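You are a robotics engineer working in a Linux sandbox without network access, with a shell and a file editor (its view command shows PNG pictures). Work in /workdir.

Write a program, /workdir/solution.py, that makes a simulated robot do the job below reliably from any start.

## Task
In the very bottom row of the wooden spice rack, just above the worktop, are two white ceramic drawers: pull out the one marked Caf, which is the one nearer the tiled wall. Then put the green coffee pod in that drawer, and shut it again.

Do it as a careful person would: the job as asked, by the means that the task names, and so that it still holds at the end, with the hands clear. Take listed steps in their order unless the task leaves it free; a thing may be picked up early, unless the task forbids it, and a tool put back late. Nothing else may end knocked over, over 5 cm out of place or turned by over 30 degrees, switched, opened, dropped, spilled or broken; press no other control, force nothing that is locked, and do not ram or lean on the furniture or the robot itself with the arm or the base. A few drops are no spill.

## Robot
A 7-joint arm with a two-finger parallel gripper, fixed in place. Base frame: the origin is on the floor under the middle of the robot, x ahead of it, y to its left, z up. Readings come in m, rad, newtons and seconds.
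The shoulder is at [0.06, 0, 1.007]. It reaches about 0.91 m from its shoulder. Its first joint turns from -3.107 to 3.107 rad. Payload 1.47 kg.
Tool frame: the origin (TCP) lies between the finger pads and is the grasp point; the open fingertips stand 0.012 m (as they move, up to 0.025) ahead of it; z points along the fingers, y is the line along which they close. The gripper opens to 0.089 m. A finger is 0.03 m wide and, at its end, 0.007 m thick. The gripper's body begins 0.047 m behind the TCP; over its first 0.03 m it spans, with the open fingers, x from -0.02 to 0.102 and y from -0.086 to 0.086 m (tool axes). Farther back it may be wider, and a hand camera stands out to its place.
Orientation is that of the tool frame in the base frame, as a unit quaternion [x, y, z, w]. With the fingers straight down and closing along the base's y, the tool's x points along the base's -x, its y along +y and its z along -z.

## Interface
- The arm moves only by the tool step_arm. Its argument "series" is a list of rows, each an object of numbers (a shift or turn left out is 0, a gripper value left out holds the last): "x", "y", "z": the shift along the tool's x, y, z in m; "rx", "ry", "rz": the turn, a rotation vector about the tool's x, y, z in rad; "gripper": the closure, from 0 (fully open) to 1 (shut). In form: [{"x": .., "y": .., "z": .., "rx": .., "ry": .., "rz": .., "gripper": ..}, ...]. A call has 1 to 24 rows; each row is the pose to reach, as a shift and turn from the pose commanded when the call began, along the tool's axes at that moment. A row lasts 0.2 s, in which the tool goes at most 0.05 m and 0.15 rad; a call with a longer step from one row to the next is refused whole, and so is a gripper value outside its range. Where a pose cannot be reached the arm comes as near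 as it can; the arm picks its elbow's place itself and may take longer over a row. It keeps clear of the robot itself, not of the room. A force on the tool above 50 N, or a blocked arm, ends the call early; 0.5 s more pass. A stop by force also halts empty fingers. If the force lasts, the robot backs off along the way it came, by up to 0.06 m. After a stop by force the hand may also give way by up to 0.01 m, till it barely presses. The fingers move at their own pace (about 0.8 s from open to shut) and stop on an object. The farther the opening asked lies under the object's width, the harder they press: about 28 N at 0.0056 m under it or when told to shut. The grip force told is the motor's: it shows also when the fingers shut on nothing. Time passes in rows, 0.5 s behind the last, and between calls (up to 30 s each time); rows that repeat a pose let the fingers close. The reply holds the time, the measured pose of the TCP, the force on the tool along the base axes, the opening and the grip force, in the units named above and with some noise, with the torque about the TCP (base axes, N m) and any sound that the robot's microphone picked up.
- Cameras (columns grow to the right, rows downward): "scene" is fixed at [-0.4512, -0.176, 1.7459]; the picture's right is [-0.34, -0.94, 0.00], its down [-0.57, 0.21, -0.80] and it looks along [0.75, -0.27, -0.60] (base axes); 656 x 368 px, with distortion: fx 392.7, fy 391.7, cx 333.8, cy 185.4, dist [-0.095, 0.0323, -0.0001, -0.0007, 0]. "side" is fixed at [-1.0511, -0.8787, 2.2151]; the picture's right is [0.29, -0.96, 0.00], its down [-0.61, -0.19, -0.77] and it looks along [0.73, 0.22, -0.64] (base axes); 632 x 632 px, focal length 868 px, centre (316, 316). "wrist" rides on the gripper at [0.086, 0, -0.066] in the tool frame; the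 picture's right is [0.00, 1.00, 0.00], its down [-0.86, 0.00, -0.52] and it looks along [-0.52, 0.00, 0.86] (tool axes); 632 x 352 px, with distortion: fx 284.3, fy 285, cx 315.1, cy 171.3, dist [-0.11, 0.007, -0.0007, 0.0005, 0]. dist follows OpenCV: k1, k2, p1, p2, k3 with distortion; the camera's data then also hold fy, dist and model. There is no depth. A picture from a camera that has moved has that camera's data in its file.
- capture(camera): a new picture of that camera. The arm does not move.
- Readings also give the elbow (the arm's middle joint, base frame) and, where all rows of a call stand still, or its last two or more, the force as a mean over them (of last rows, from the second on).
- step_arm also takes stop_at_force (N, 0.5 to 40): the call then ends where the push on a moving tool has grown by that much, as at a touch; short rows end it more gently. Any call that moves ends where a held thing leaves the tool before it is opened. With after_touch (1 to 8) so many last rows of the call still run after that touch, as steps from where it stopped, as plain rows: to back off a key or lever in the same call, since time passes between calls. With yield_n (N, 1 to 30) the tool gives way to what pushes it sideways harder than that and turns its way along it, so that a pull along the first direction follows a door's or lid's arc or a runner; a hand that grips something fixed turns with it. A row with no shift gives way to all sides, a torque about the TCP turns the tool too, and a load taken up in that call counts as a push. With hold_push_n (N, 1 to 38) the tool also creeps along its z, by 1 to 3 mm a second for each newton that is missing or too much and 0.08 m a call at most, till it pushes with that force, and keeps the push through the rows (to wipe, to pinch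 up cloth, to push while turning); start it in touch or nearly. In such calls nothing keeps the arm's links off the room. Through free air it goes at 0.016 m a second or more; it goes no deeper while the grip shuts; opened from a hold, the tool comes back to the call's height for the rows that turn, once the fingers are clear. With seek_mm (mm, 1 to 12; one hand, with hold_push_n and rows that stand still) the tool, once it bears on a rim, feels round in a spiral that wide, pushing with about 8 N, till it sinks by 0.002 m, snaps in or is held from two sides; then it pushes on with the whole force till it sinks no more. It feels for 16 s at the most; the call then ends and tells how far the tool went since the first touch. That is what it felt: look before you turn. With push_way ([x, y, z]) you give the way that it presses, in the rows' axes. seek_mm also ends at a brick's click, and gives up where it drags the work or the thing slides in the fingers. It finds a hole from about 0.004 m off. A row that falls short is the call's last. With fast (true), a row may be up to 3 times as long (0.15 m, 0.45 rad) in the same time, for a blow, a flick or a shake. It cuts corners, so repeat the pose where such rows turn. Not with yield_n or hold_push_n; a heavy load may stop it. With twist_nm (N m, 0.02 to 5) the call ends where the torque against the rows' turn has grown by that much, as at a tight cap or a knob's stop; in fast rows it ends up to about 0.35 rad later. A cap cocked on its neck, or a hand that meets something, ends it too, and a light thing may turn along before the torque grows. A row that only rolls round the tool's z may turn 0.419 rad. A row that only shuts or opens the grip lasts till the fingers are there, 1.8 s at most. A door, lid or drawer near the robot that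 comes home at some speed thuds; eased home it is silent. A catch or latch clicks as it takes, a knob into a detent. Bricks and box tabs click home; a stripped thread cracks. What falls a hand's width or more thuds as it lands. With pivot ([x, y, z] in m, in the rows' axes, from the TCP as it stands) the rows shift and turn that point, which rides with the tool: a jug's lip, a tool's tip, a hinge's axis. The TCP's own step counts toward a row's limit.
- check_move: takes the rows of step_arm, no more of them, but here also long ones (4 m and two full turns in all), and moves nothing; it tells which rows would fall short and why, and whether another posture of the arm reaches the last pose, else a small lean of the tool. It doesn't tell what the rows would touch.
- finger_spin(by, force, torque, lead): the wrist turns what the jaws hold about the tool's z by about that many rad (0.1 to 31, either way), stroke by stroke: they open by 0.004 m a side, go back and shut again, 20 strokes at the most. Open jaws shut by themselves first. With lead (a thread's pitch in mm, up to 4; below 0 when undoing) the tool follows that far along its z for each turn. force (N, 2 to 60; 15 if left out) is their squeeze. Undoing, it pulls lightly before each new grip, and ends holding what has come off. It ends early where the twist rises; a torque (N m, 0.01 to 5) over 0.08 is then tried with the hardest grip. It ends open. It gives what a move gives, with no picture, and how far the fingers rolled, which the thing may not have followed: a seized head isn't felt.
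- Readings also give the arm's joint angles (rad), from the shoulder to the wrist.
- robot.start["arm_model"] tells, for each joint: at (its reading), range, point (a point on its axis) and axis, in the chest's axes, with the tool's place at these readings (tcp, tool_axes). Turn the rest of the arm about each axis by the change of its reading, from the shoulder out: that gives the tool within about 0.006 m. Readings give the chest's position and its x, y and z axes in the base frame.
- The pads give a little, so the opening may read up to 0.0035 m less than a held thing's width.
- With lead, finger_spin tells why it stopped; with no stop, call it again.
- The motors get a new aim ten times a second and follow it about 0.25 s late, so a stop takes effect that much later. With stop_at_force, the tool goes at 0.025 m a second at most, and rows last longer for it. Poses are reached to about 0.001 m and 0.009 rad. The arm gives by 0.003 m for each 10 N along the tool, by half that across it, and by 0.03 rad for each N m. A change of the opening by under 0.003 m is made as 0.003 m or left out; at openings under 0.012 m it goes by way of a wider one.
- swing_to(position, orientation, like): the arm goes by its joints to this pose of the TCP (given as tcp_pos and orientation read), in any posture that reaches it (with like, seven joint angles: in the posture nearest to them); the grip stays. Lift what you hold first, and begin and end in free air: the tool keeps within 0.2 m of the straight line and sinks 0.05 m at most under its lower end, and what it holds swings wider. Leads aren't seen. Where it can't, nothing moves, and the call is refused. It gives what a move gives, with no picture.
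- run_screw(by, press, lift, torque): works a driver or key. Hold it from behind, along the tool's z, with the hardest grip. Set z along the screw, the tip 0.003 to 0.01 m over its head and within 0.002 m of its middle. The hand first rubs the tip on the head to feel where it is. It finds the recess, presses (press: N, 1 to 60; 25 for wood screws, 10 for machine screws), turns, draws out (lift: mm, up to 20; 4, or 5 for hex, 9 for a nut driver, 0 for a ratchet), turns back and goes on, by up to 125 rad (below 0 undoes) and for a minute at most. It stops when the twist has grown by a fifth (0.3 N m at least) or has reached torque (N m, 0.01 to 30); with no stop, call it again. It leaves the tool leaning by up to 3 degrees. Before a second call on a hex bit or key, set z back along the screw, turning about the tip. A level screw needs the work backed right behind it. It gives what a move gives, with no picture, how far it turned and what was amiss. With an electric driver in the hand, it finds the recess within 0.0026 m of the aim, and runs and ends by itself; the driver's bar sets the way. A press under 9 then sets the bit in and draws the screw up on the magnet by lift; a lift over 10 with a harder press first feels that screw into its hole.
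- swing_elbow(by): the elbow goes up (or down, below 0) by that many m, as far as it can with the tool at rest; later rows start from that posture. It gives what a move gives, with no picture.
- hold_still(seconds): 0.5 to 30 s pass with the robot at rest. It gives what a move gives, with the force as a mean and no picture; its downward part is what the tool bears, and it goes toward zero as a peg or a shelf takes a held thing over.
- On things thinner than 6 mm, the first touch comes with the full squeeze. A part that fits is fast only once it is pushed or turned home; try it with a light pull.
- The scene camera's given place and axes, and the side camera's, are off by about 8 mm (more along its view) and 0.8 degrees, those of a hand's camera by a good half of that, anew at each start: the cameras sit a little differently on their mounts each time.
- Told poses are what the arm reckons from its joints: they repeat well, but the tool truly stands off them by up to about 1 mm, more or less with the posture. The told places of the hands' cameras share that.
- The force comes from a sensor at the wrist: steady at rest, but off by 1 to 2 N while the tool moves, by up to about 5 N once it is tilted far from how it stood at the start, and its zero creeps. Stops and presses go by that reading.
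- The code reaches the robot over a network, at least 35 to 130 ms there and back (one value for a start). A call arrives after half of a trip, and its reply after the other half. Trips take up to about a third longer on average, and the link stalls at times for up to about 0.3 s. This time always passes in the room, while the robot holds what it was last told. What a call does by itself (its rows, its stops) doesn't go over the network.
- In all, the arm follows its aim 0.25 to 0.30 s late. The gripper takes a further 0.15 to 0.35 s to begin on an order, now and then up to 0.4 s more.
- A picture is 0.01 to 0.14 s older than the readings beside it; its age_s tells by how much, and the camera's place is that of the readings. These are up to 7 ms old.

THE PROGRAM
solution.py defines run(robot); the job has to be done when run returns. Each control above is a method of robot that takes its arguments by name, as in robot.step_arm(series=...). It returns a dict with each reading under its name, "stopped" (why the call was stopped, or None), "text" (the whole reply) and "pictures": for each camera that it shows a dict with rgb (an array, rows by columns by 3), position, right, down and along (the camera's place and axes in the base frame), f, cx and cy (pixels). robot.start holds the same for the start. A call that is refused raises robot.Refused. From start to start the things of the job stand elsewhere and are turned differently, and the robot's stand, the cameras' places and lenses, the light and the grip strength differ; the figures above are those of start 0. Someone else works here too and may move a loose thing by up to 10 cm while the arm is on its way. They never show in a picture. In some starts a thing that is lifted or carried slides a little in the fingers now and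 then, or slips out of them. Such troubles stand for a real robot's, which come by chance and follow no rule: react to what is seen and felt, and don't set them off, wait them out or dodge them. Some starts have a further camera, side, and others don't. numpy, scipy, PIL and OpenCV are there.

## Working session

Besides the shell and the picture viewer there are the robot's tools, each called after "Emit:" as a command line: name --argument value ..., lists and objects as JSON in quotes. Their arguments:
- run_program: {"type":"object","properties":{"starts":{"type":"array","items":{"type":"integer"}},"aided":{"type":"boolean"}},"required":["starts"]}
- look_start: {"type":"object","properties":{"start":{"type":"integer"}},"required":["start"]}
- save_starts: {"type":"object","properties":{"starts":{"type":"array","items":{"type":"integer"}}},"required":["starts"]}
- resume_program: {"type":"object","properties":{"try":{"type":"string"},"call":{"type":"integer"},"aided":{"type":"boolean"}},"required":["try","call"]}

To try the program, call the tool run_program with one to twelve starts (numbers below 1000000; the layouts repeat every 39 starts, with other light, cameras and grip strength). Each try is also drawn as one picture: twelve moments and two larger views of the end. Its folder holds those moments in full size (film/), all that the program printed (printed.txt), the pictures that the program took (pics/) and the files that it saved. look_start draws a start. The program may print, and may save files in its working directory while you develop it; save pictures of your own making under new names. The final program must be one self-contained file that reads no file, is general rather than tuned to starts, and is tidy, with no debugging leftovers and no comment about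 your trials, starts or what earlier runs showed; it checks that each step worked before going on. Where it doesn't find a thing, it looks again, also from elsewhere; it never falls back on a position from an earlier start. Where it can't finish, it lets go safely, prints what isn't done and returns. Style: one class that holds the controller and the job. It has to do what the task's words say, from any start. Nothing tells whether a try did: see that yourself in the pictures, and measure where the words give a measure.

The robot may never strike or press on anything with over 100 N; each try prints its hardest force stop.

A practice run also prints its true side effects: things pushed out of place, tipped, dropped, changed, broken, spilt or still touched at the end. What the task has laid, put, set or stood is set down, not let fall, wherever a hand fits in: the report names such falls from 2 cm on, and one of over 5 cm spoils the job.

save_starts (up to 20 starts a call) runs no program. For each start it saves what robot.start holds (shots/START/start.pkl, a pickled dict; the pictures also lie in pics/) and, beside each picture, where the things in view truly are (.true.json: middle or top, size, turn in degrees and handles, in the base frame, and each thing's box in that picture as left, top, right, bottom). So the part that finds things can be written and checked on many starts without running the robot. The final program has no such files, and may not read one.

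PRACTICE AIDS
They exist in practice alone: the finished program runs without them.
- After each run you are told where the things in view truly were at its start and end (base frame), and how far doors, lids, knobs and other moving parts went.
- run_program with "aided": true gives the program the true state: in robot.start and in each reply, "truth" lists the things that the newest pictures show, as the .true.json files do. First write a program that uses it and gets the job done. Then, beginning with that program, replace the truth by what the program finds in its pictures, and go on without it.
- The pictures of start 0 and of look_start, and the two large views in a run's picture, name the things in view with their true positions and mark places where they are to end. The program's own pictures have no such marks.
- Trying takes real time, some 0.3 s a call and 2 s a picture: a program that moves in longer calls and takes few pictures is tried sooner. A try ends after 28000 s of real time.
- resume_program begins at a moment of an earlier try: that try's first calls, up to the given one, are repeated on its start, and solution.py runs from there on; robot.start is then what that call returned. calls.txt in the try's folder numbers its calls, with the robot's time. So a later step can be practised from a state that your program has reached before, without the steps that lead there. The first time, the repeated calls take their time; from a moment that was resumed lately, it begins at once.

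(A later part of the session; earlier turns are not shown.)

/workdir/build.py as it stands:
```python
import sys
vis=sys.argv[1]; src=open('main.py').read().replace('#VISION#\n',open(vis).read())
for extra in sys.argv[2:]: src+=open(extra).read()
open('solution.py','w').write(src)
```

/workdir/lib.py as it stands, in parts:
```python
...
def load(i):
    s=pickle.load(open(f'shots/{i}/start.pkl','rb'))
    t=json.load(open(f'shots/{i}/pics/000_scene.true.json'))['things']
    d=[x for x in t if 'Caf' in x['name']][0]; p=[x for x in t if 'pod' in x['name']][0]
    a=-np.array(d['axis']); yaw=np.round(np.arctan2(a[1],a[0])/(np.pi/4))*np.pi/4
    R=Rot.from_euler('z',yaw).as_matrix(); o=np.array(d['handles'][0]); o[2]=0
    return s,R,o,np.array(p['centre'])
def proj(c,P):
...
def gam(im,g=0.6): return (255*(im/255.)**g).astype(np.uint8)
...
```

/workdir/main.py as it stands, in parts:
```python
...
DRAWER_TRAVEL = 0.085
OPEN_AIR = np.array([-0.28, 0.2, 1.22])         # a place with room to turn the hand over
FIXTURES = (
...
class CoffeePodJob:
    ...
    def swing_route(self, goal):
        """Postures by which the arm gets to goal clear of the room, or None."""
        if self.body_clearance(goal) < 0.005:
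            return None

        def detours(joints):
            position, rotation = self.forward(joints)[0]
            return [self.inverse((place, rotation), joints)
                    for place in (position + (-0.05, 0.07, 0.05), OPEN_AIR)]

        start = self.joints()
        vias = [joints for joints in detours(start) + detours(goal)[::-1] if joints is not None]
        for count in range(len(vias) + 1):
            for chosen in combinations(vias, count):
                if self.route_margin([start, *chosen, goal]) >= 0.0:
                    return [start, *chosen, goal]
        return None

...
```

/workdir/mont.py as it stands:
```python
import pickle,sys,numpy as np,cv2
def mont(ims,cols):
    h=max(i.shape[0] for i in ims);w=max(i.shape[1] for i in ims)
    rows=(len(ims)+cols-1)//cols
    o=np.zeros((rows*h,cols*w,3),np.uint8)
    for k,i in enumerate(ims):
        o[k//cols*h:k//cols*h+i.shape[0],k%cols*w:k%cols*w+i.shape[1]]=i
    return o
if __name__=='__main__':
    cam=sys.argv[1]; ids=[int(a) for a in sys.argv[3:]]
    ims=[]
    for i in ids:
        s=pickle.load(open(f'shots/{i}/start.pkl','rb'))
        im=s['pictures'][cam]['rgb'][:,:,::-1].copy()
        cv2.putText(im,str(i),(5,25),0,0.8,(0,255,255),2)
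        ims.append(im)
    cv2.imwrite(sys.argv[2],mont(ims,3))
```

```bash
cd /workdir; python3 - <<'EOF'
s=open('main.py').read()
def rep(a,b):
    global s
    assert s.count(a)==1,(s.count(a),a)
    s=s.replace(a,b)
rep("OPEN_AIR = np.array([-0.28, 0.2, 1.22])         # a place with room to turn the hand over","OPEN_PLACES = ((-0.28, 0.32, 1.27), (-0.28, 0.2, 1.22))     # with room to turn the hand over")
rep("(position + (-0.05, 0.07, 0.05), OPEN_AIR)]","(position + (-0.05, 0.07, 0.05), *np.array(OPEN_PLACES))]")
rep("for count in range(len(vias) + 1):","for count in range(5):")
open('main.py','w').write(s)
EOF
python3 build.py vis_truth.py dev_log.py; python3 fake.py $(seq 0 29) | awk '{print $1,$2,$4,$5,$7,$NF}' | paste - - - -
```

```text
0 None 1.15 [] 0 0.7s	1 None 1.21 [] 0 0.9s	2 None 1.18 [] 0 0.8s	3 None 1.21 [] 0 1.0s
4 None 1.23 [] 0 0.8s	5 None 1.23 [] 0 1.0s	6 None 1.23 [] 0 1.0s	7 None 1.24 [] 0 0.8s
8 None 1.18 [] 0 1.1s	9 None 1.23 [] 0 0.8s	10 None 1.21 [] 0 1.0s	11 None 1.21 [] 0 1.0s
12 None 1.16 [] 0 1.0s	13 None 1.21 [] 0 1.0s	14 None 1.16 [] 0 0.8s	15 None 1.23 [] 0 0.7s
16 None 1.21 [] 0 1.0s	17 None 1.16 [] 0 0.9s	18 None 1.23 [] 0 0.9s	19 None 1.21 [] 0 1.0s
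20 None 1.24 [] 0 1.0s	21 None 1.18 [] 0 0.7s	22 None 1.21 [] 0 1.0s	23 None 1.21 [] 0 1.0s
24 None 1.15 [] 0 1.0s	25 None 1.20 [] 0 1.1s	26 None 1.23 [] 0 0.9s	27 None 1.23 [] 0 0.8s
28 None 1.21 [] 0 0.9s	29 None 1.21 [] 0 1.3s		
```

Emit:
run_program --starts '[1,21,29,19,0,64]' --aided true

```text
start 1: the program ran to its end; ended at 141 s after 90 calls; force stops 0; side effects: none; picture: runs/012_start1/film.png
truly, at the start (base frame, m): ceramic drawer marked Caf middle [0.499, -0.6, 1.069], slid to 0.0 (shut 0.0, open 0.085); coffee pod middle [0.201, -0.558, 0.932], turned 33.0 degrees
truly, at the end (base frame, m): ceramic drawer marked Caf middle [0.499, -0.6, 1.069], slid to -0.0 (shut 0.0, open 0.085); coffee pod middle [0.515, -0.642, 1.047], turned -2.0 degrees; spice jar middle [0.475, -0.395, 1.182], turned -94.0 degrees; spice jar middle [0.478, -0.456, 1.182], turned -95.0 degrees; spice jar middle [0.474, -0.521, 1.182], turned -95.0 degrees; ceramic drawer marked Th middle [0.499, -0.441, 1.069], slid to 0.0 (shut 0.0, open 0.085); spice jar middle [0.527, -0.393, 1.182], turned -93.0 degrees; spice jar middle [0.474, -0.585, 1.182], turned -103.0 degrees; dishwasher tablet middle [0.126, -0.61, 0.928], turned 172.0 degrees; spice jar middle [0.527, -0.46, 1.182], turned -77.0 degrees; spice jar middle [0.528, -0.521, 1.182], turned -98.0 degrees; dishwasher tablet middle [0.081, -0.63, 0.928], turned -169.0 degrees; dishwasher tablet middle [0.036, -0.61, 0.928], turned 173.0 degrees; ceramic drawer marked Cumin middle [0.498, -0.401, 1.413], slid to 0.0 (shut 0.0, open 0.085); spice jar middle [0.479, -0.644, 1.182], turned -103.0 degrees; ceramic drawer marked Sauge middle [0.498, -0.48, 1.413], slid to 0.0 (shut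 0.0, open 0.085)
truly, parts that move: ceramic drawer marked Caf slides from 0 (shut) to 85 (open) mm: 0 at the start, 0 to 85 on the way, -0 at the end; ceramic drawer marked Sauge slides from 0 (shut) to 85 (open) mm: 0 at the start, 0 to 0 on the way, 0 at the end; ceramic drawer marked Cumin slides from 0 (shut) to 85 (open) mm: 0 at the start, 0 to 0 on the way, 0 at the end; ceramic drawer marked Th slides from 0 (shut) to 85 (open) mm: 0 at the start, 0 to 0 on the way, 0 at the end; ceramic drawer marked Tilleul slides from 0 (shut) to 85 (open) mm: 0 at the start, 0 to 0 on the way, 0 at the end
   true pod [-0.221  0.042  0.932] 0
   true pod [-0.221  0.042  0.932] 0
   true pod [-0.221  0.042  0.932] 0
   true pod [-0.221  0.042  0.932] 0
   true pod [ 0.008 -0.042  1.047] 0

start 21: the program ran to its end; ended at 133 s after 85 calls; force stops 0; side effects: none; picture: runs/012_start21/film.png
truly, at the start (base frame, m): ceramic drawer marked Caf middle [0.399, -0.7, 1.069], slid to 0.0 (shut 0.0, open 0.085); coffee pod middle [0.231, -0.661, 0.932], turned 8.0 degrees; spice jar middle [0.375, -0.495, 1.182], turned -94.0 degrees; ceramic drawer marked Cumin middle [0.398, -0.501, 1.413], slid to 0.0 (shut 0.0, open 0.085); spice jar middle [0.427, -0.493, 1.182], turned -93.0 degrees; spice jar middle [0.378, -0.556, 1.182], turned -95.0 degrees; ceramic drawer marked Sauge middle [0.398, -0.58, 1.413], slid to 0.0 (shut 0.0, open 0.085); spice jar middle [0.427, -0.56, 1.182], turned -77.0 degrees; ceramic drawer marked Sel middle [0.399, -0.541, 1.534], slid to 0.0 (shut 0.0, open 0.085); spice jar middle [0.374, -0.621, 1.182], turned -95.0 degrees; microwave timer dial middle [0.564, -0.321, 1.351], turned to -0.0 degrees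 (shut 0.0, open 300.0); ceramic drawer marked Th middle [0.399, -0.541, 1.069], slid to 0.0 (shut 0.0, open 0.085)
truly, at the end (base frame, m): ceramic drawer marked Caf middle [0.399, -0.7, 1.069], slid to -0.0 (shut 0.0, open 0.085); coffee pod middle [0.412, -0.731, 1.047], turned 39.0 degrees; spice jar middle [0.375, -0.495, 1.182], turned -94.0 degrees; spice jar middle [0.378, -0.556, 1.182], turned -95.0 degrees; spice jar middle [0.374, -0.621, 1.182], turned -95.0 degrees; spice jar middle [0.427, -0.493, 1.182], turned -93.0 degrees; ceramic drawer marked Th middle [0.399, -0.541, 1.069], slid to 0.0 (shut 0.0, open 0.085); dishwasher tablet middle [0.045, -0.71, 0.928], turned 172.0 degrees; spice jar middle [0.374, -0.685, 1.182], turned -103.0 degrees; spice jar middle [0.427, -0.56, 1.182], turned -77.0 degrees; dishwasher tablet middle [0.0, -0.73, 0.928], turned -169.0 degrees; dishwasher tablet middle [-0.045, -0.71, 0.928], turned 173.0 degrees; spice jar middle [0.428, -0.621, 1.182], turned -98.0 degrees; ceramic drawer marked Cumin middle [0.398, -0.501, 1.413], slid to 0.0 (shut 0.0, open 0.085); spice jar middle [0.379, -0.744, 1.182], turned -103.0 degrees; ceramic drawer marked Sauge middle [0.398, -0.58, 1.413], slid to 0.0 (shut 0.0, open 0.085)
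truly, parts that move: ceramic drawer marked Caf slides from 0 (shut) to 85 (open) mm: 0 at the start, 0 to 85 on the way, -0 at the end; ceramic drawer marked Cumin slides from 0 (shut) to 85 (open) mm: 0 at the start, 0 to 0 on the way, 0 at the end; ceramic drawer marked Sauge slides from 0 (shut) to 85 (open) mm: 0 at the start, 0 to 0 on the way, 0 at the end; ceramic drawer marked Sel slides from 0 (shut) to 85 (open) mm: 0 at the start, 0 to 0 on the way, 0 at the end; microwave timer dial turns from 0 (shut) to 300 (open) degrees: -0 at the start, -0 to -0 on the way, -0 at the end; ceramic drawer marked Th slides from 0 (shut) to 85 (open) mm: 0 at the start, 0 to 0 on the way, 0 at the end; ceramic drawer marked Tilleul slides from 0 (shut) to 85 (open) mm: 0 at the start, 0 to 0 on the way, 0 at the end
   true pod [-0.091  0.039  0.932] 0
   true pod [-0.091  0.039  0.932] 0
   true pod [-0.091  0.039  0.932] 0
   true pod [-0.091  0.039  0.932] 0
   true pod [ 0.005 -0.031  1.047] 0
REFUSED [-1.47 -0.69 -0.21  2.03  0.2   1.16 -0.02] it found no way there; nothing moved

start 29: the program ran to its end; ended at 200 s after 128 calls; force stops 0; side effects: none; picture: runs/012_start29/film.png
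truly, at the start (base frame, m): ceramic drawer marked Caf middle [0.499, -0.6, 1.069], slid to 0.0 (shut 0.0, open 0.085); coffee pod middle [0.36, -0.597, 0.932], turned 60.0 degrees; spice jar middle [0.475, -0.395, 1.182], turned -94.0 degrees; ceramic drawer marked Cumin middle [0.498, -0.401, 1.413], slid to 0.0 (shut 0.0, open 0.085); spice jar middle [0.478, -0.456, 1.182], turned -95.0 degrees; ceramic drawer marked Sauge middle [0.498, -0.48, 1.413], slid to 0.0 (shut 0.0, open 0.085)
truly, at the end (base frame, m): ceramic drawer marked Caf middle [0.499, -0.6, 1.069], slid to -0.0 (shut 0.0, open 0.085); coffee pod middle [0.515, -0.637, 1.047], turned 30.0 degrees; spice jar middle [0.475, -0.395, 1.182], turned -94.0 degrees; spice jar middle [0.478, -0.456, 1.182], turned -95.0 degrees; spice jar middle [0.474, -0.521, 1.182], turned -95.0 degrees; ceramic drawer marked Th middle [0.499, -0.441, 1.069], slid to 0.0 (shut 0.0, open 0.085); spice jar middle [0.527, -0.393, 1.182], turned -93.0 degrees; dishwasher tablet middle [0.138, -0.61, 0.928], turned 172.0 degrees; spice jar middle [0.474, -0.585, 1.182], turned -103.0 degrees; spice jar middle [0.527, -0.46, 1.182], turned -77.0 degrees; spice jar middle [0.528, -0.521, 1.182], turned -98.0 degrees; dishwasher tablet middle [0.093, -0.63, 0.928], turned -169.0 degrees; dishwasher tablet middle [0.048, -0.61, 0.928], turned 173.0 degrees; ceramic drawer marked Cumin middle [0.498, -0.401, 1.413], slid to 0.0 (shut 0.0, open 0.085); spice jar middle [0.479, -0.644, 1.182], turned -103.0 degrees; ceramic drawer marked Sauge middle [0.498, -0.48, 1.413], slid to 0.0 (shut 0.0, open 0.085)
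truly, parts that move: ceramic drawer marked Caf slides from 0 (shut) to 85 (open) mm: 0 at the start, 0 to 85 on the way, -0 at the end; ceramic drawer marked Cumin slides from 0 (shut) to 85 (open) mm: 0 at the start, 0 to 0 on the way, 0 at the end; ceramic drawer marked Sauge slides from 0 (shut) to 85 (open) mm: 0 at the start, 0 to 0 on the way, 0 at the end; ceramic drawer marked Th slides from 0 (shut) to 85 (open) mm: 0 at the start, 0 to 0 on the way, 0 at the end; ceramic drawer marked Tilleul slides from 0 (shut) to 85 (open) mm: 0 at the start, 0 to 0 on the way, 0 at the end
   true pod [-0.062  0.003  0.932] 0
   true pod [-0.062  0.003  0.932] 0
   true pod [-0.062  0.003  0.932] 0
   true pod [-0.22   0.22   0.932] 0
   true pod [-0.22   0.22   0.932] 0
   true pod [-0.22   0.22   0.932] 0
   true pod [-0.134  0.193  0.932] 0
   true pod [-0.134  0.193  0.932] 0
   true pod [-0.134  0.193  0.932] 0
   true pod [-0.134  0.193  0.932] 0
   true pod [ 0.008 -0.037  1.047] 0
! glide 187.3 [-0.0101  0.0064  1.0653] False heard: thud | stopped in row 12: the force on the tool changed by as much

start 19: the program ran to its end; ended at 137 s after 90 calls; force stops 0; side effects: none; picture: runs/012_start19/film.png
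truly, at the start (base frame, m): ceramic drawer marked Caf middle [0.499, -0.6, 1.069], slid to 0.0 (shut 0.0, open 0.085); coffee pod middle [0.105, -0.548, 0.932], turned -169.0 degrees; spice jar middle [0.475, -0.395, 1.182], turned -94.0 degrees; ceramic drawer marked Cumin middle [0.498, -0.401, 1.413], slid to 0.0 (shut 0.0, open 0.085); spice jar middle [0.478, -0.456, 1.182], turned -95.0 degrees; spice jar middle [0.527, -0.393, 1.182], turned -93.0 degrees; ceramic drawer marked Sauge middle [0.498, -0.48, 1.413], slid to 0.0 (shut 0.0, open 0.085); spice jar middle [0.527, -0.46, 1.182], turned -77.0 degrees; ceramic drawer marked Sel middle [0.499, -0.441, 1.534], slid to 0.0 (shut 0.0, open 0.085); spice jar middle [0.474, -0.521, 1.182], turned -95.0 degrees; ceramic drawer marked Th middle [0.499, -0.441, 1.069], slid to 0.0 (shut 0.0, open 0.085); microwave timer dial middle [0.664, -0.221, 1.351], turned to -0.0 degrees (shut 0.0, open 300.0); spice jar middle [0.528, -0.521, 1.182], turned -98.0 degrees
truly, at the end (base frame, m): ceramic drawer marked Caf middle [0.499, -0.6, 1.069], slid to -0.0 (shut 0.0, open 0.085); coffee pod middle [0.517, -0.642, 1.047], turned 148.0 degrees; spice jar middle [0.475, -0.395, 1.182], turned -94.0 degrees; spice jar middle [0.478, -0.456, 1.182], turned -95.0 degrees; spice jar middle [0.474, -0.521, 1.182], turned -95.0 degrees; ceramic drawer marked Th middle [0.499, -0.441, 1.069], slid to 0.0 (shut 0.0, open 0.085); spice jar middle [0.527, -0.393, 1.182], turned -93.0 degrees; spice jar middle [0.474, -0.585, 1.182], turned -103.0 degrees; dishwasher tablet middle [0.116, -0.61, 0.928], turned 172.0 degrees; spice jar middle [0.527, -0.46, 1.182], turned -77.0 degrees; spice jar middle [0.528, -0.521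, 1.182], turned -98.0 degrees; dishwasher tablet middle [0.071, -0.63, 0.928], turned -169.0 degrees; dishwasher tablet middle [0.026, -0.61, 0.928], turned 173.0 degrees; ceramic drawer marked Cumin middle [0.498, -0.401, 1.413], slid to 0.0 (shut 0.0, open 0.085); spice jar middle [0.479, -0.644, 1.182], turned -103.0 degrees; ceramic drawer marked Sauge middle [0.498, -0.48, 1.413], slid to 0.0 (shut 0.0, open 0.085)
truly, parts that move: ceramic drawer marked Caf slides from 0 (shut) to 85 (open) mm: 0 at the start, 0 to 85 on the way, -0 at the end; ceramic drawer marked Cumin slides from 0 (shut) to 85 (open) mm: 0 at the start, 0 to 0 on the way, 0 at the end; ceramic drawer marked Sauge slides from 0 (shut) to 85 (open) mm: 0 at the start, 0 to 0 on the way, 0 at the end; ceramic drawer marked Sel slides from 0 (shut) to 85 (open) mm: 0 at the start, 0 to 0 on the way, 0 at the end; ceramic drawer marked Th slides from 0 (shut) to 85 (open) mm: 0 at the start, 0 to 0 on the way, 0 at the end; microwave timer dial turns from 0 (shut) to 300 (open) degrees: -0 at the start, -0 to -0 on the way, -0 at the end; ceramic drawer marked Tilleul slides from 0 (shut) to 85 (open) mm: 0 at the start, 0 to 0 on the way, 0 at the end
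   true pod [-0.317  0.052  0.932] 0
   true pod [-0.317  0.052  0.932] 0
   true pod [-0.317  0.052  0.932] 0
   true pod [-0.317  0.052  0.932] 0
   true pod [ 0.01  -0.042  1.047] 0

start 0: the program ran to its end; ended at 136 s after 85 calls; force stops 0; side effects: none; picture: runs/012_start0/film.png
truly, at the start (base frame, m): ceramic drawer marked Caf middle [0.349, -0.75, 1.069], slid to 0.0 (shut 0.0, open 0.085); coffee pod middle [-0.012, -0.592, 0.932], turned -90.0 degrees; microwave timer dial middle [0.514, -0.371, 1.351], turned to -0.0 degrees (shut 0.0, open 300.0); microwave power dial middle [0.514, -0.371, 1.466], turned to 180.0 degrees (shut 0.0, open 180.0); oven temperature dial middle [0.538, -0.349, 1.129], turned to 0.0 degrees (shut 0.0, open 260.0); ceramic drawer marked Cumin middle [0.348, -0.551, 1.413], slid to 0.0 (shut 0.0, open 0.085); spice jar middle [0.325, -0.545, 1.182], turned -94.0 degrees; spice jar middle [0.377, -0.543, 1.182], turned -93.0 degrees
truly, at the end (base frame, m): ceramic drawer marked Caf middle [0.349, -0.75, 1.069], slid to -0.0 (shut 0.0, open 0.085); coffee pod middle [0.373, -0.797, 1.047], turned -149.0 degrees; spice jar middle [0.325, -0.545, 1.182], turned -94.0 degrees; spice jar middle [0.328, -0.606, 1.182], turned -95.0 degrees; spice jar middle [0.324, -0.671, 1.182], turned -95.0 degrees; dishwasher tablet middle [0.002, -0.76, 0.928], turned 172.0 degrees; ceramic drawer marked Th middle [0.349, -0.591, 1.069], slid to 0.0 (shut 0.0, open 0.085); spice jar middle [0.377, -0.543, 1.182], turned -93.0 degrees; spice jar middle [0.324, -0.735, 1.182], turned -103.0 degrees; spice jar middle [0.377, -0.61, 1.182], turned -77.0 degrees; dishwasher tablet middle [-0.088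, -0.76, 0.928], turned 173.0 degrees; dishwasher tablet middle [-0.043, -0.78, 0.928], turned -169.0 degrees; spice jar middle [0.378, -0.671, 1.182], turned -98.0 degrees; ceramic drawer marked Cumin middle [0.348, -0.551, 1.413], slid to 0.0 (shut 0.0, open 0.085); spice jar middle [0.329, -0.794, 1.182], turned -103.0 degrees; ceramic drawer marked Sauge middle [0.348, -0.63, 1.413], slid to 0.0 (shut 0.0, open 0.085)
truly, parts that move: ceramic drawer marked Caf slides from 0 (shut) to 85 (open) mm: 0 at the start, 0 to 85 on the way, -0 at the end; microwave timer dial turns from 0 (shut) to 300 (open) degrees: -0 at the start, -0 to -0 on the way, -0 at the end; microwave power dial turns from 0 (shut) to 180 (open) degrees: 180 at the start, 180 to 180 on the way, 180 at the end; oven temperature dial turns from 0 (shut) to 260 (open) degrees: 0 at the start, 0 to 0 on the way, 0 at the end; ceramic drawer marked Cumin slides from 0 (shut) to 85 (open) mm: 0 at the start, 0 to 0 on the way, 0 at the end; ceramic drawer marked Sauge slides from 0 (shut) to 85 (open) mm: 0 at the start, 0 to 0 on the way, 0 at the end; ceramic drawer marked Th slides from 0 (shut) to 85 (open) mm: 0 at the start, 0 to 0 on the way, 0 at the end; ceramic drawer marked Sel slides from 0 (shut) to 85 (open) mm: 0 at the start, 0 to 0 on the way, 0 at the end
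   true pod [-0.284  0.158  0.932] 0
   true pod [-0.284  0.158  0.932] 0
   true pod [-0.284  0.158  0.932] 0
   true pod [-0.284  0.158  0.932] 0
   true pod [ 0.016 -0.047  1.047] 0

start 64: the program ran to its end; ended at 135 s after 89 calls; force stops 0; side effects: none; picture: runs/012_start64/film.png
truly, at the start (base frame, m): ceramic drawer marked Caf middle [0.812, -0.177, 1.069], slid to 0.0 (shut 0.0, open 0.085); coffee pod middle [0.549, -0.168, 0.932], turned 118.0 degrees
truly, at the end (base frame, m): ceramic drawer marked Caf middle [0.812, -0.177, 1.069], slid to 0.0 (shut 0.0, open 0.085); coffee pod middle [0.851, -0.195, 1.047], turned 105.0 degrees; spice jar middle [0.651, -0.05, 1.182], turned -49.0 degrees; spice jar middle [0.696, -0.09, 1.182], turned -50.0 degrees; spice jar middle [0.739, -0.139, 1.182], turned -50.0 degrees; spice jar middle [0.686, -0.011, 1.182], turned -48.0 degrees; ceramic drawer marked Th middle [0.7, -0.064, 1.069], slid to 0.0 (shut 0.0, open 0.085); spice jar middle [0.784, -0.184, 1.182], turned -57.0 degrees; spice jar middle [0.733, -0.058, 1.182], turned -32.0 degrees; dishwasher tablet middle [0.536, -0.468, 0.928], turned -143.0 degrees; spice jar middle [0.777, -0.101, 1.182], turned -53.0 degrees; dishwasher tablet middle [0.519, -0.514, 0.928], turned -124.0 degrees; ceramic drawer marked Cumin middle [0.671, -0.037, 1.413], slid to 0.0 (shut 0.0, open 0.085); spice jar middle [0.829, -0.222, 1.182], turned -58.0 degrees; dishwasher tablet middle [0.473, -0.532, 0.928], turned -142.0 degrees; ceramic drawer marked Sauge middle [0.727, -0.092, 1.413], slid to 0.0 (shut 0.0, open 0.085)
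truly, parts that move: ceramic drawer marked Caf slides from 0 (shut) to 85 (open) mm: 0 at the start, 0 to 85 on the way, 0 at the end; ceramic drawer marked Cumin slides from 0 (shut) to 85 (open) mm: 0 at the start, 0 to 0 on the way, 0 at the end; ceramic drawer marked Sauge slides from 0 (shut) to 85 (open) mm: 0 at the start, 0 to 0 on the way, 0 at the end; ceramic drawer marked Th slides from 0 (shut) to 85 (open) mm: 0 at the start, 0 to 0 on the way, 0 at the end; ceramic drawer marked Tilleul slides from 0 (shut) to 85 (open) mm: 0 at the start, 0 to 0 on the way, 0 at the end
   true pod [-0.1032  0.1923  0.932 ] 0
   true pod [-0.1032  0.1923  0.932 ] 0
   true pod [-0.1032  0.1923  0.932 ] 0
   true pod [-0.1032  0.1923  0.932 ] 0
   true pod [ 0.0057 -0.041   1.047 ] 0
REFUSED [-0.4  -0.85 -0.18  2.12 -0.02  1.17  0.32] it found no way there; nothing moved
! glide 123.5 [-0.0105  0.0063  1.0656] False heard: thud | stopped in row 11: the force on the tool changed by as much
```

```bash
cd /workdir; cat > ml.py <<'EOF'
import sys,cv2,glob,pickle,numpy as np
from mont import mont
cols=int(sys.argv[1]); ims=[]
for pat in sys.argv[2:]:
  for f in sorted(glob.glob('runs/'+pat+'.pkl')):
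    im=pickle.load(open(f,'rb'))['pic']['rgb'][...,::-1]; im=(255*(im/255.)**0.8).astype(np.uint8)
    if cols>2: im=cv2.resize(im,None,fx=2/cols,fy=2/cols,interpolation=cv2.INTER_AREA)
    cv2.putText(im,f[5:-4].replace('look_','').replace('start',''),(5,15),0,0.5,(0,255,255),1); ims.append(im)
cv2.imwrite('viz/m.png',mont(ims,cols))
EOF
python3 ml.py 3 '012_start1/*survey' '012_start21/*survey' '012*/*04_over' '012*/*lookin'
```

```text
(no output)
```

View /workdir/viz/m.png

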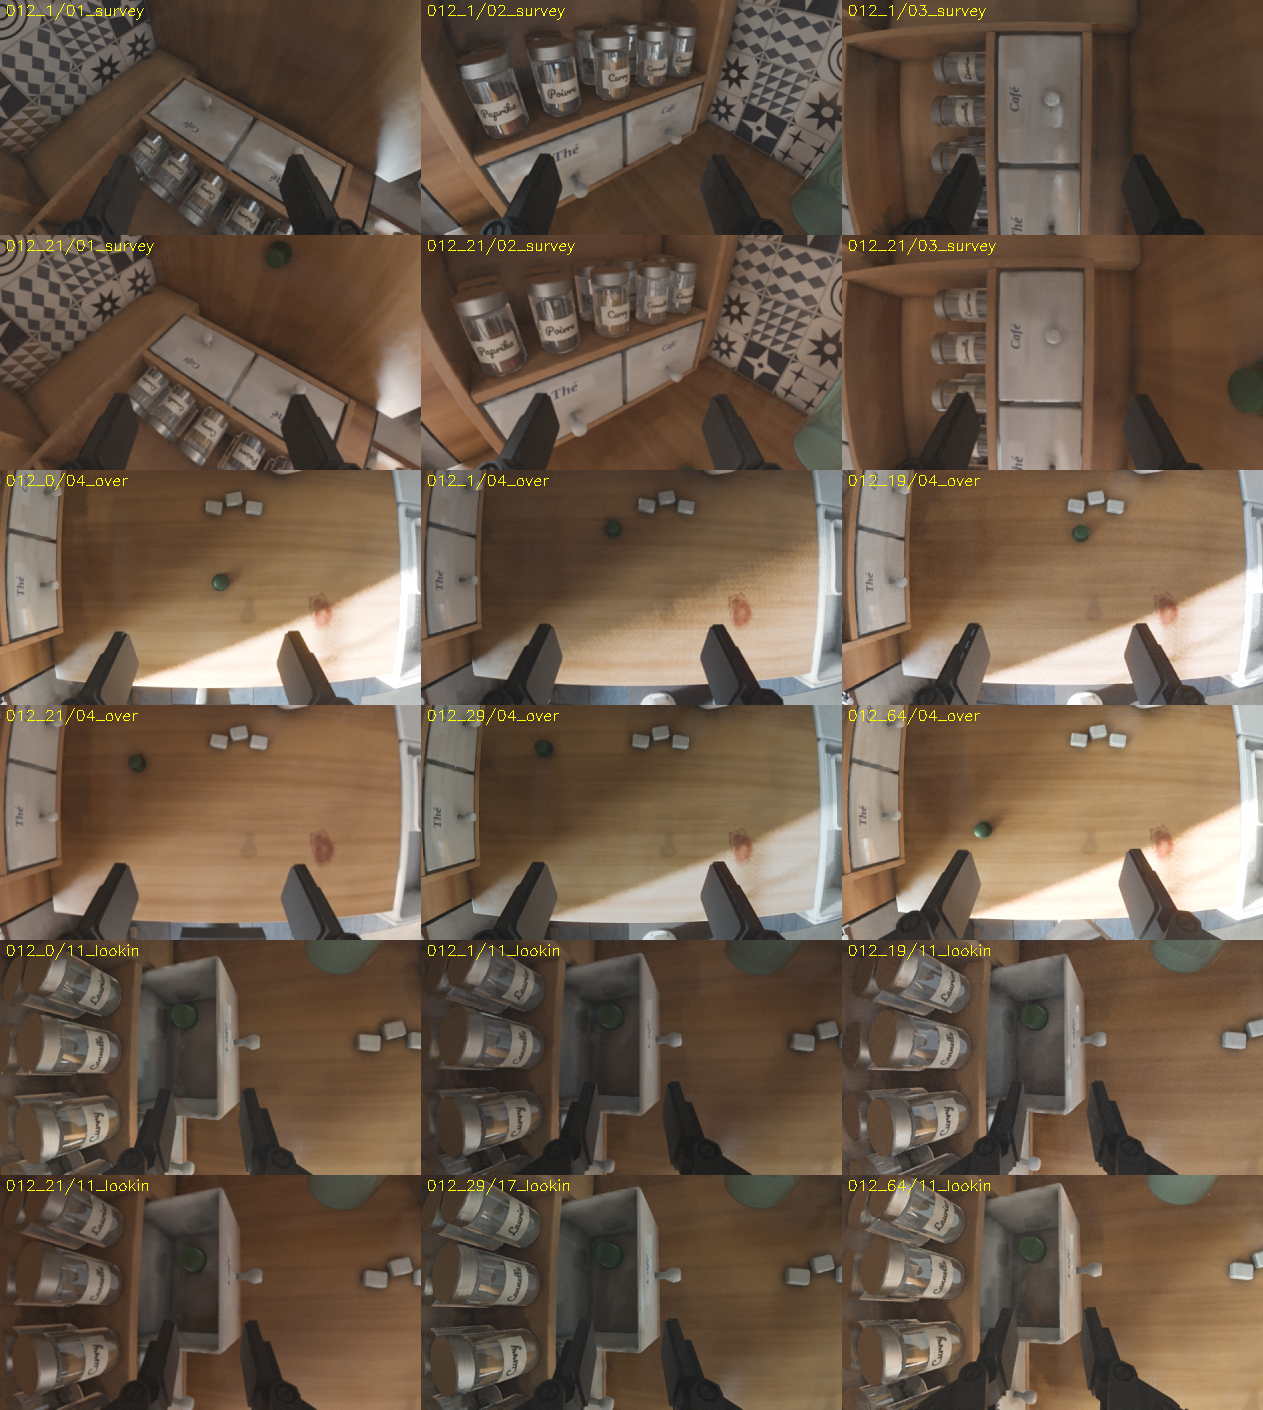

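```bash
cd /workdir; cat > t14.py <<'EOF'
from lib import *
from mont import mont
PATCHES=(
 (1,(.024,-.06,1.045),(.024,.06,1.118)),(1,(.024,.1,1.045),(.024,.22,1.118)),
 (1,(.024,-.06,1.39),(.024,.22,1.46)),
 (-1,(.021,-.08,1.139),(.021,.24,1.139)),(-1,(.021,-.08,1.025),(.021,.24,1.025)),
 (-1,(.021,-.086,1.03),(.021,-.086,1.46)),(-1,(.021,.244,1.03),(.021,.244,1.46)),
 (-1,(.12,-.03,1.25),(.12,.19,1.28)),
 (-1,(.135,.3,1.0),(.135,.39,1.4)),
 (-1,(-.2,-.05,.92),(.08,.25,.92)),
 (1,(-.15,-.27,.98),(.05,-.27,1.17)),
 (1,(-.15,.46,.92),(.1,.52,.92)),
)
ims=[]
for i,cam in ((0,'scene'),(1,'scene'),(5,'scene'),(24,'scene'),(12,'scene'),(25,'scene'),(0,'side'),(24,'side')):
    s,R,o,p=load(i); c=s['pictures'][cam]; im=gam(c['rgb'],.7)[...,::-1].copy()
    for sg,a,b in PATCHES:
        P=np.array(np.meshgrid(*[np.linspace(u,v,4) for u,v in zip(a,b)])).reshape(3,-1).T
        for u,v in proj(c,o+P@R.T): cv2.circle(im,(int(u),int(v)),1,(0,255,0) if sg>0 else (255,0,255),-1)
    ims.append(im[:368,:632])
cv2.imwrite('viz/m.png',mont(ims,2))
EOF
python3 t14.py
```

```text
(no output)
```

View /workdir/viz/m.png

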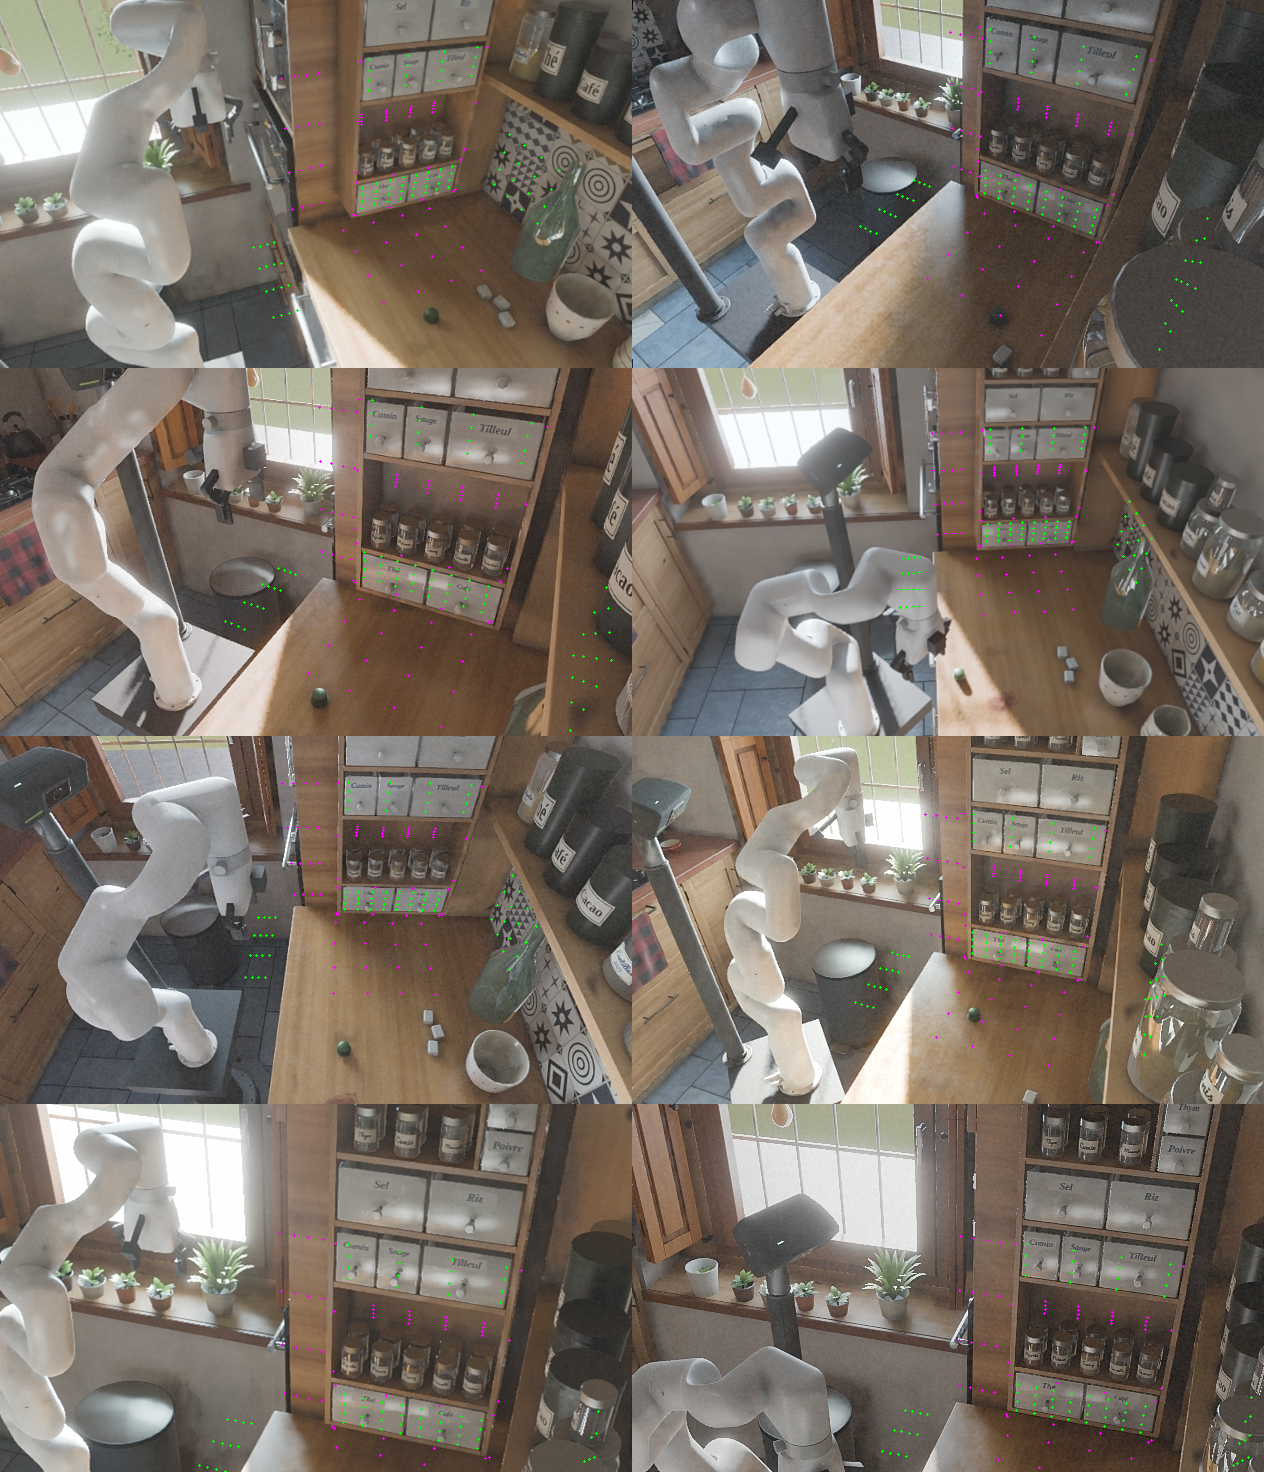

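Emit:
save_starts --starts '[39,40,41,43,44,45,46,47,51,53,56,59,63,64,65,78,79,83,102,103]'

```text
shots/39: start.pkl, pics/000_scene.true.json, pics/000_wrist.true.json, pics/000_side.true.json
shots/40: start.pkl, pics/000_scene.true.json, pics/000_wrist.true.json, pics/000_side.true.json
shots/41: start.pkl, pics/000_scene.true.json, pics/000_wrist.true.json, pics/000_side.true.json
shots/43: start.pkl, pics/000_scene.true.json, pics/000_wrist.true.json, pics/000_side.true.json
shots/44: start.pkl, pics/000_scene.true.json, pics/000_wrist.true.json, pics/000_side.true.json
shots/45: start.pkl, pics/000_scene.true.json, pics/000_wrist.true.json, pics/000_side.true.json
shots/46: start.pkl, pics/000_scene.true.json, pics/000_wrist.true.json, pics/000_side.true.json
shots/47: start.pkl, pics/000_scene.true.json, pics/000_wrist.true.json, pics/000_side.true.json
shots/51: start.pkl, pics/000_scene.true.json, pics/000_wrist.true.json, pics/000_side.true.json
shots/53: start.pkl, pics/000_scene.true.json, pics/000_wrist.true.json, pics/000_side.true.json
shots/56: start.pkl, pics/000_scene.true.json, pics/000_wrist.true.json, pics/000_side.true.json
shots/59: start.pkl, pics/000_scene.true.json, pics/000_wrist.true.json, pics/000_side.true.json
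shots/63: start.pkl, pics/000_scene.true.json, pics/000_wrist.true.json, pics/000_side.true.json
shots/64: start.pkl, pics/000_scene.true.json, pics/000_wrist.true.json, pics/000_side.true.json
shots/65: start.pkl, pics/000_scene.true.json, pics/000_wrist.true.json, pics/000_side.true.json
shots/78: start.pkl, pics/000_scene.true.json, pics/000_wrist.true.json, pics/000_side.true.json
shots/79: start.pkl, pics/000_scene.true.json, pics/000_wrist.true.json, pics/000_side.true.json
shots/83: start.pkl, pics/000_scene.true.json, pics/000_wrist.true.json, pics/000_side.true.json
shots/102: start.pkl, pics/000_scene.true.json, pics/000_wrist.true.json, pics/000_side.true.json
shots/103: start.pkl, pics/000_scene.true.json, pics/000_wrist.true.json, pics/000_side.true.json
```

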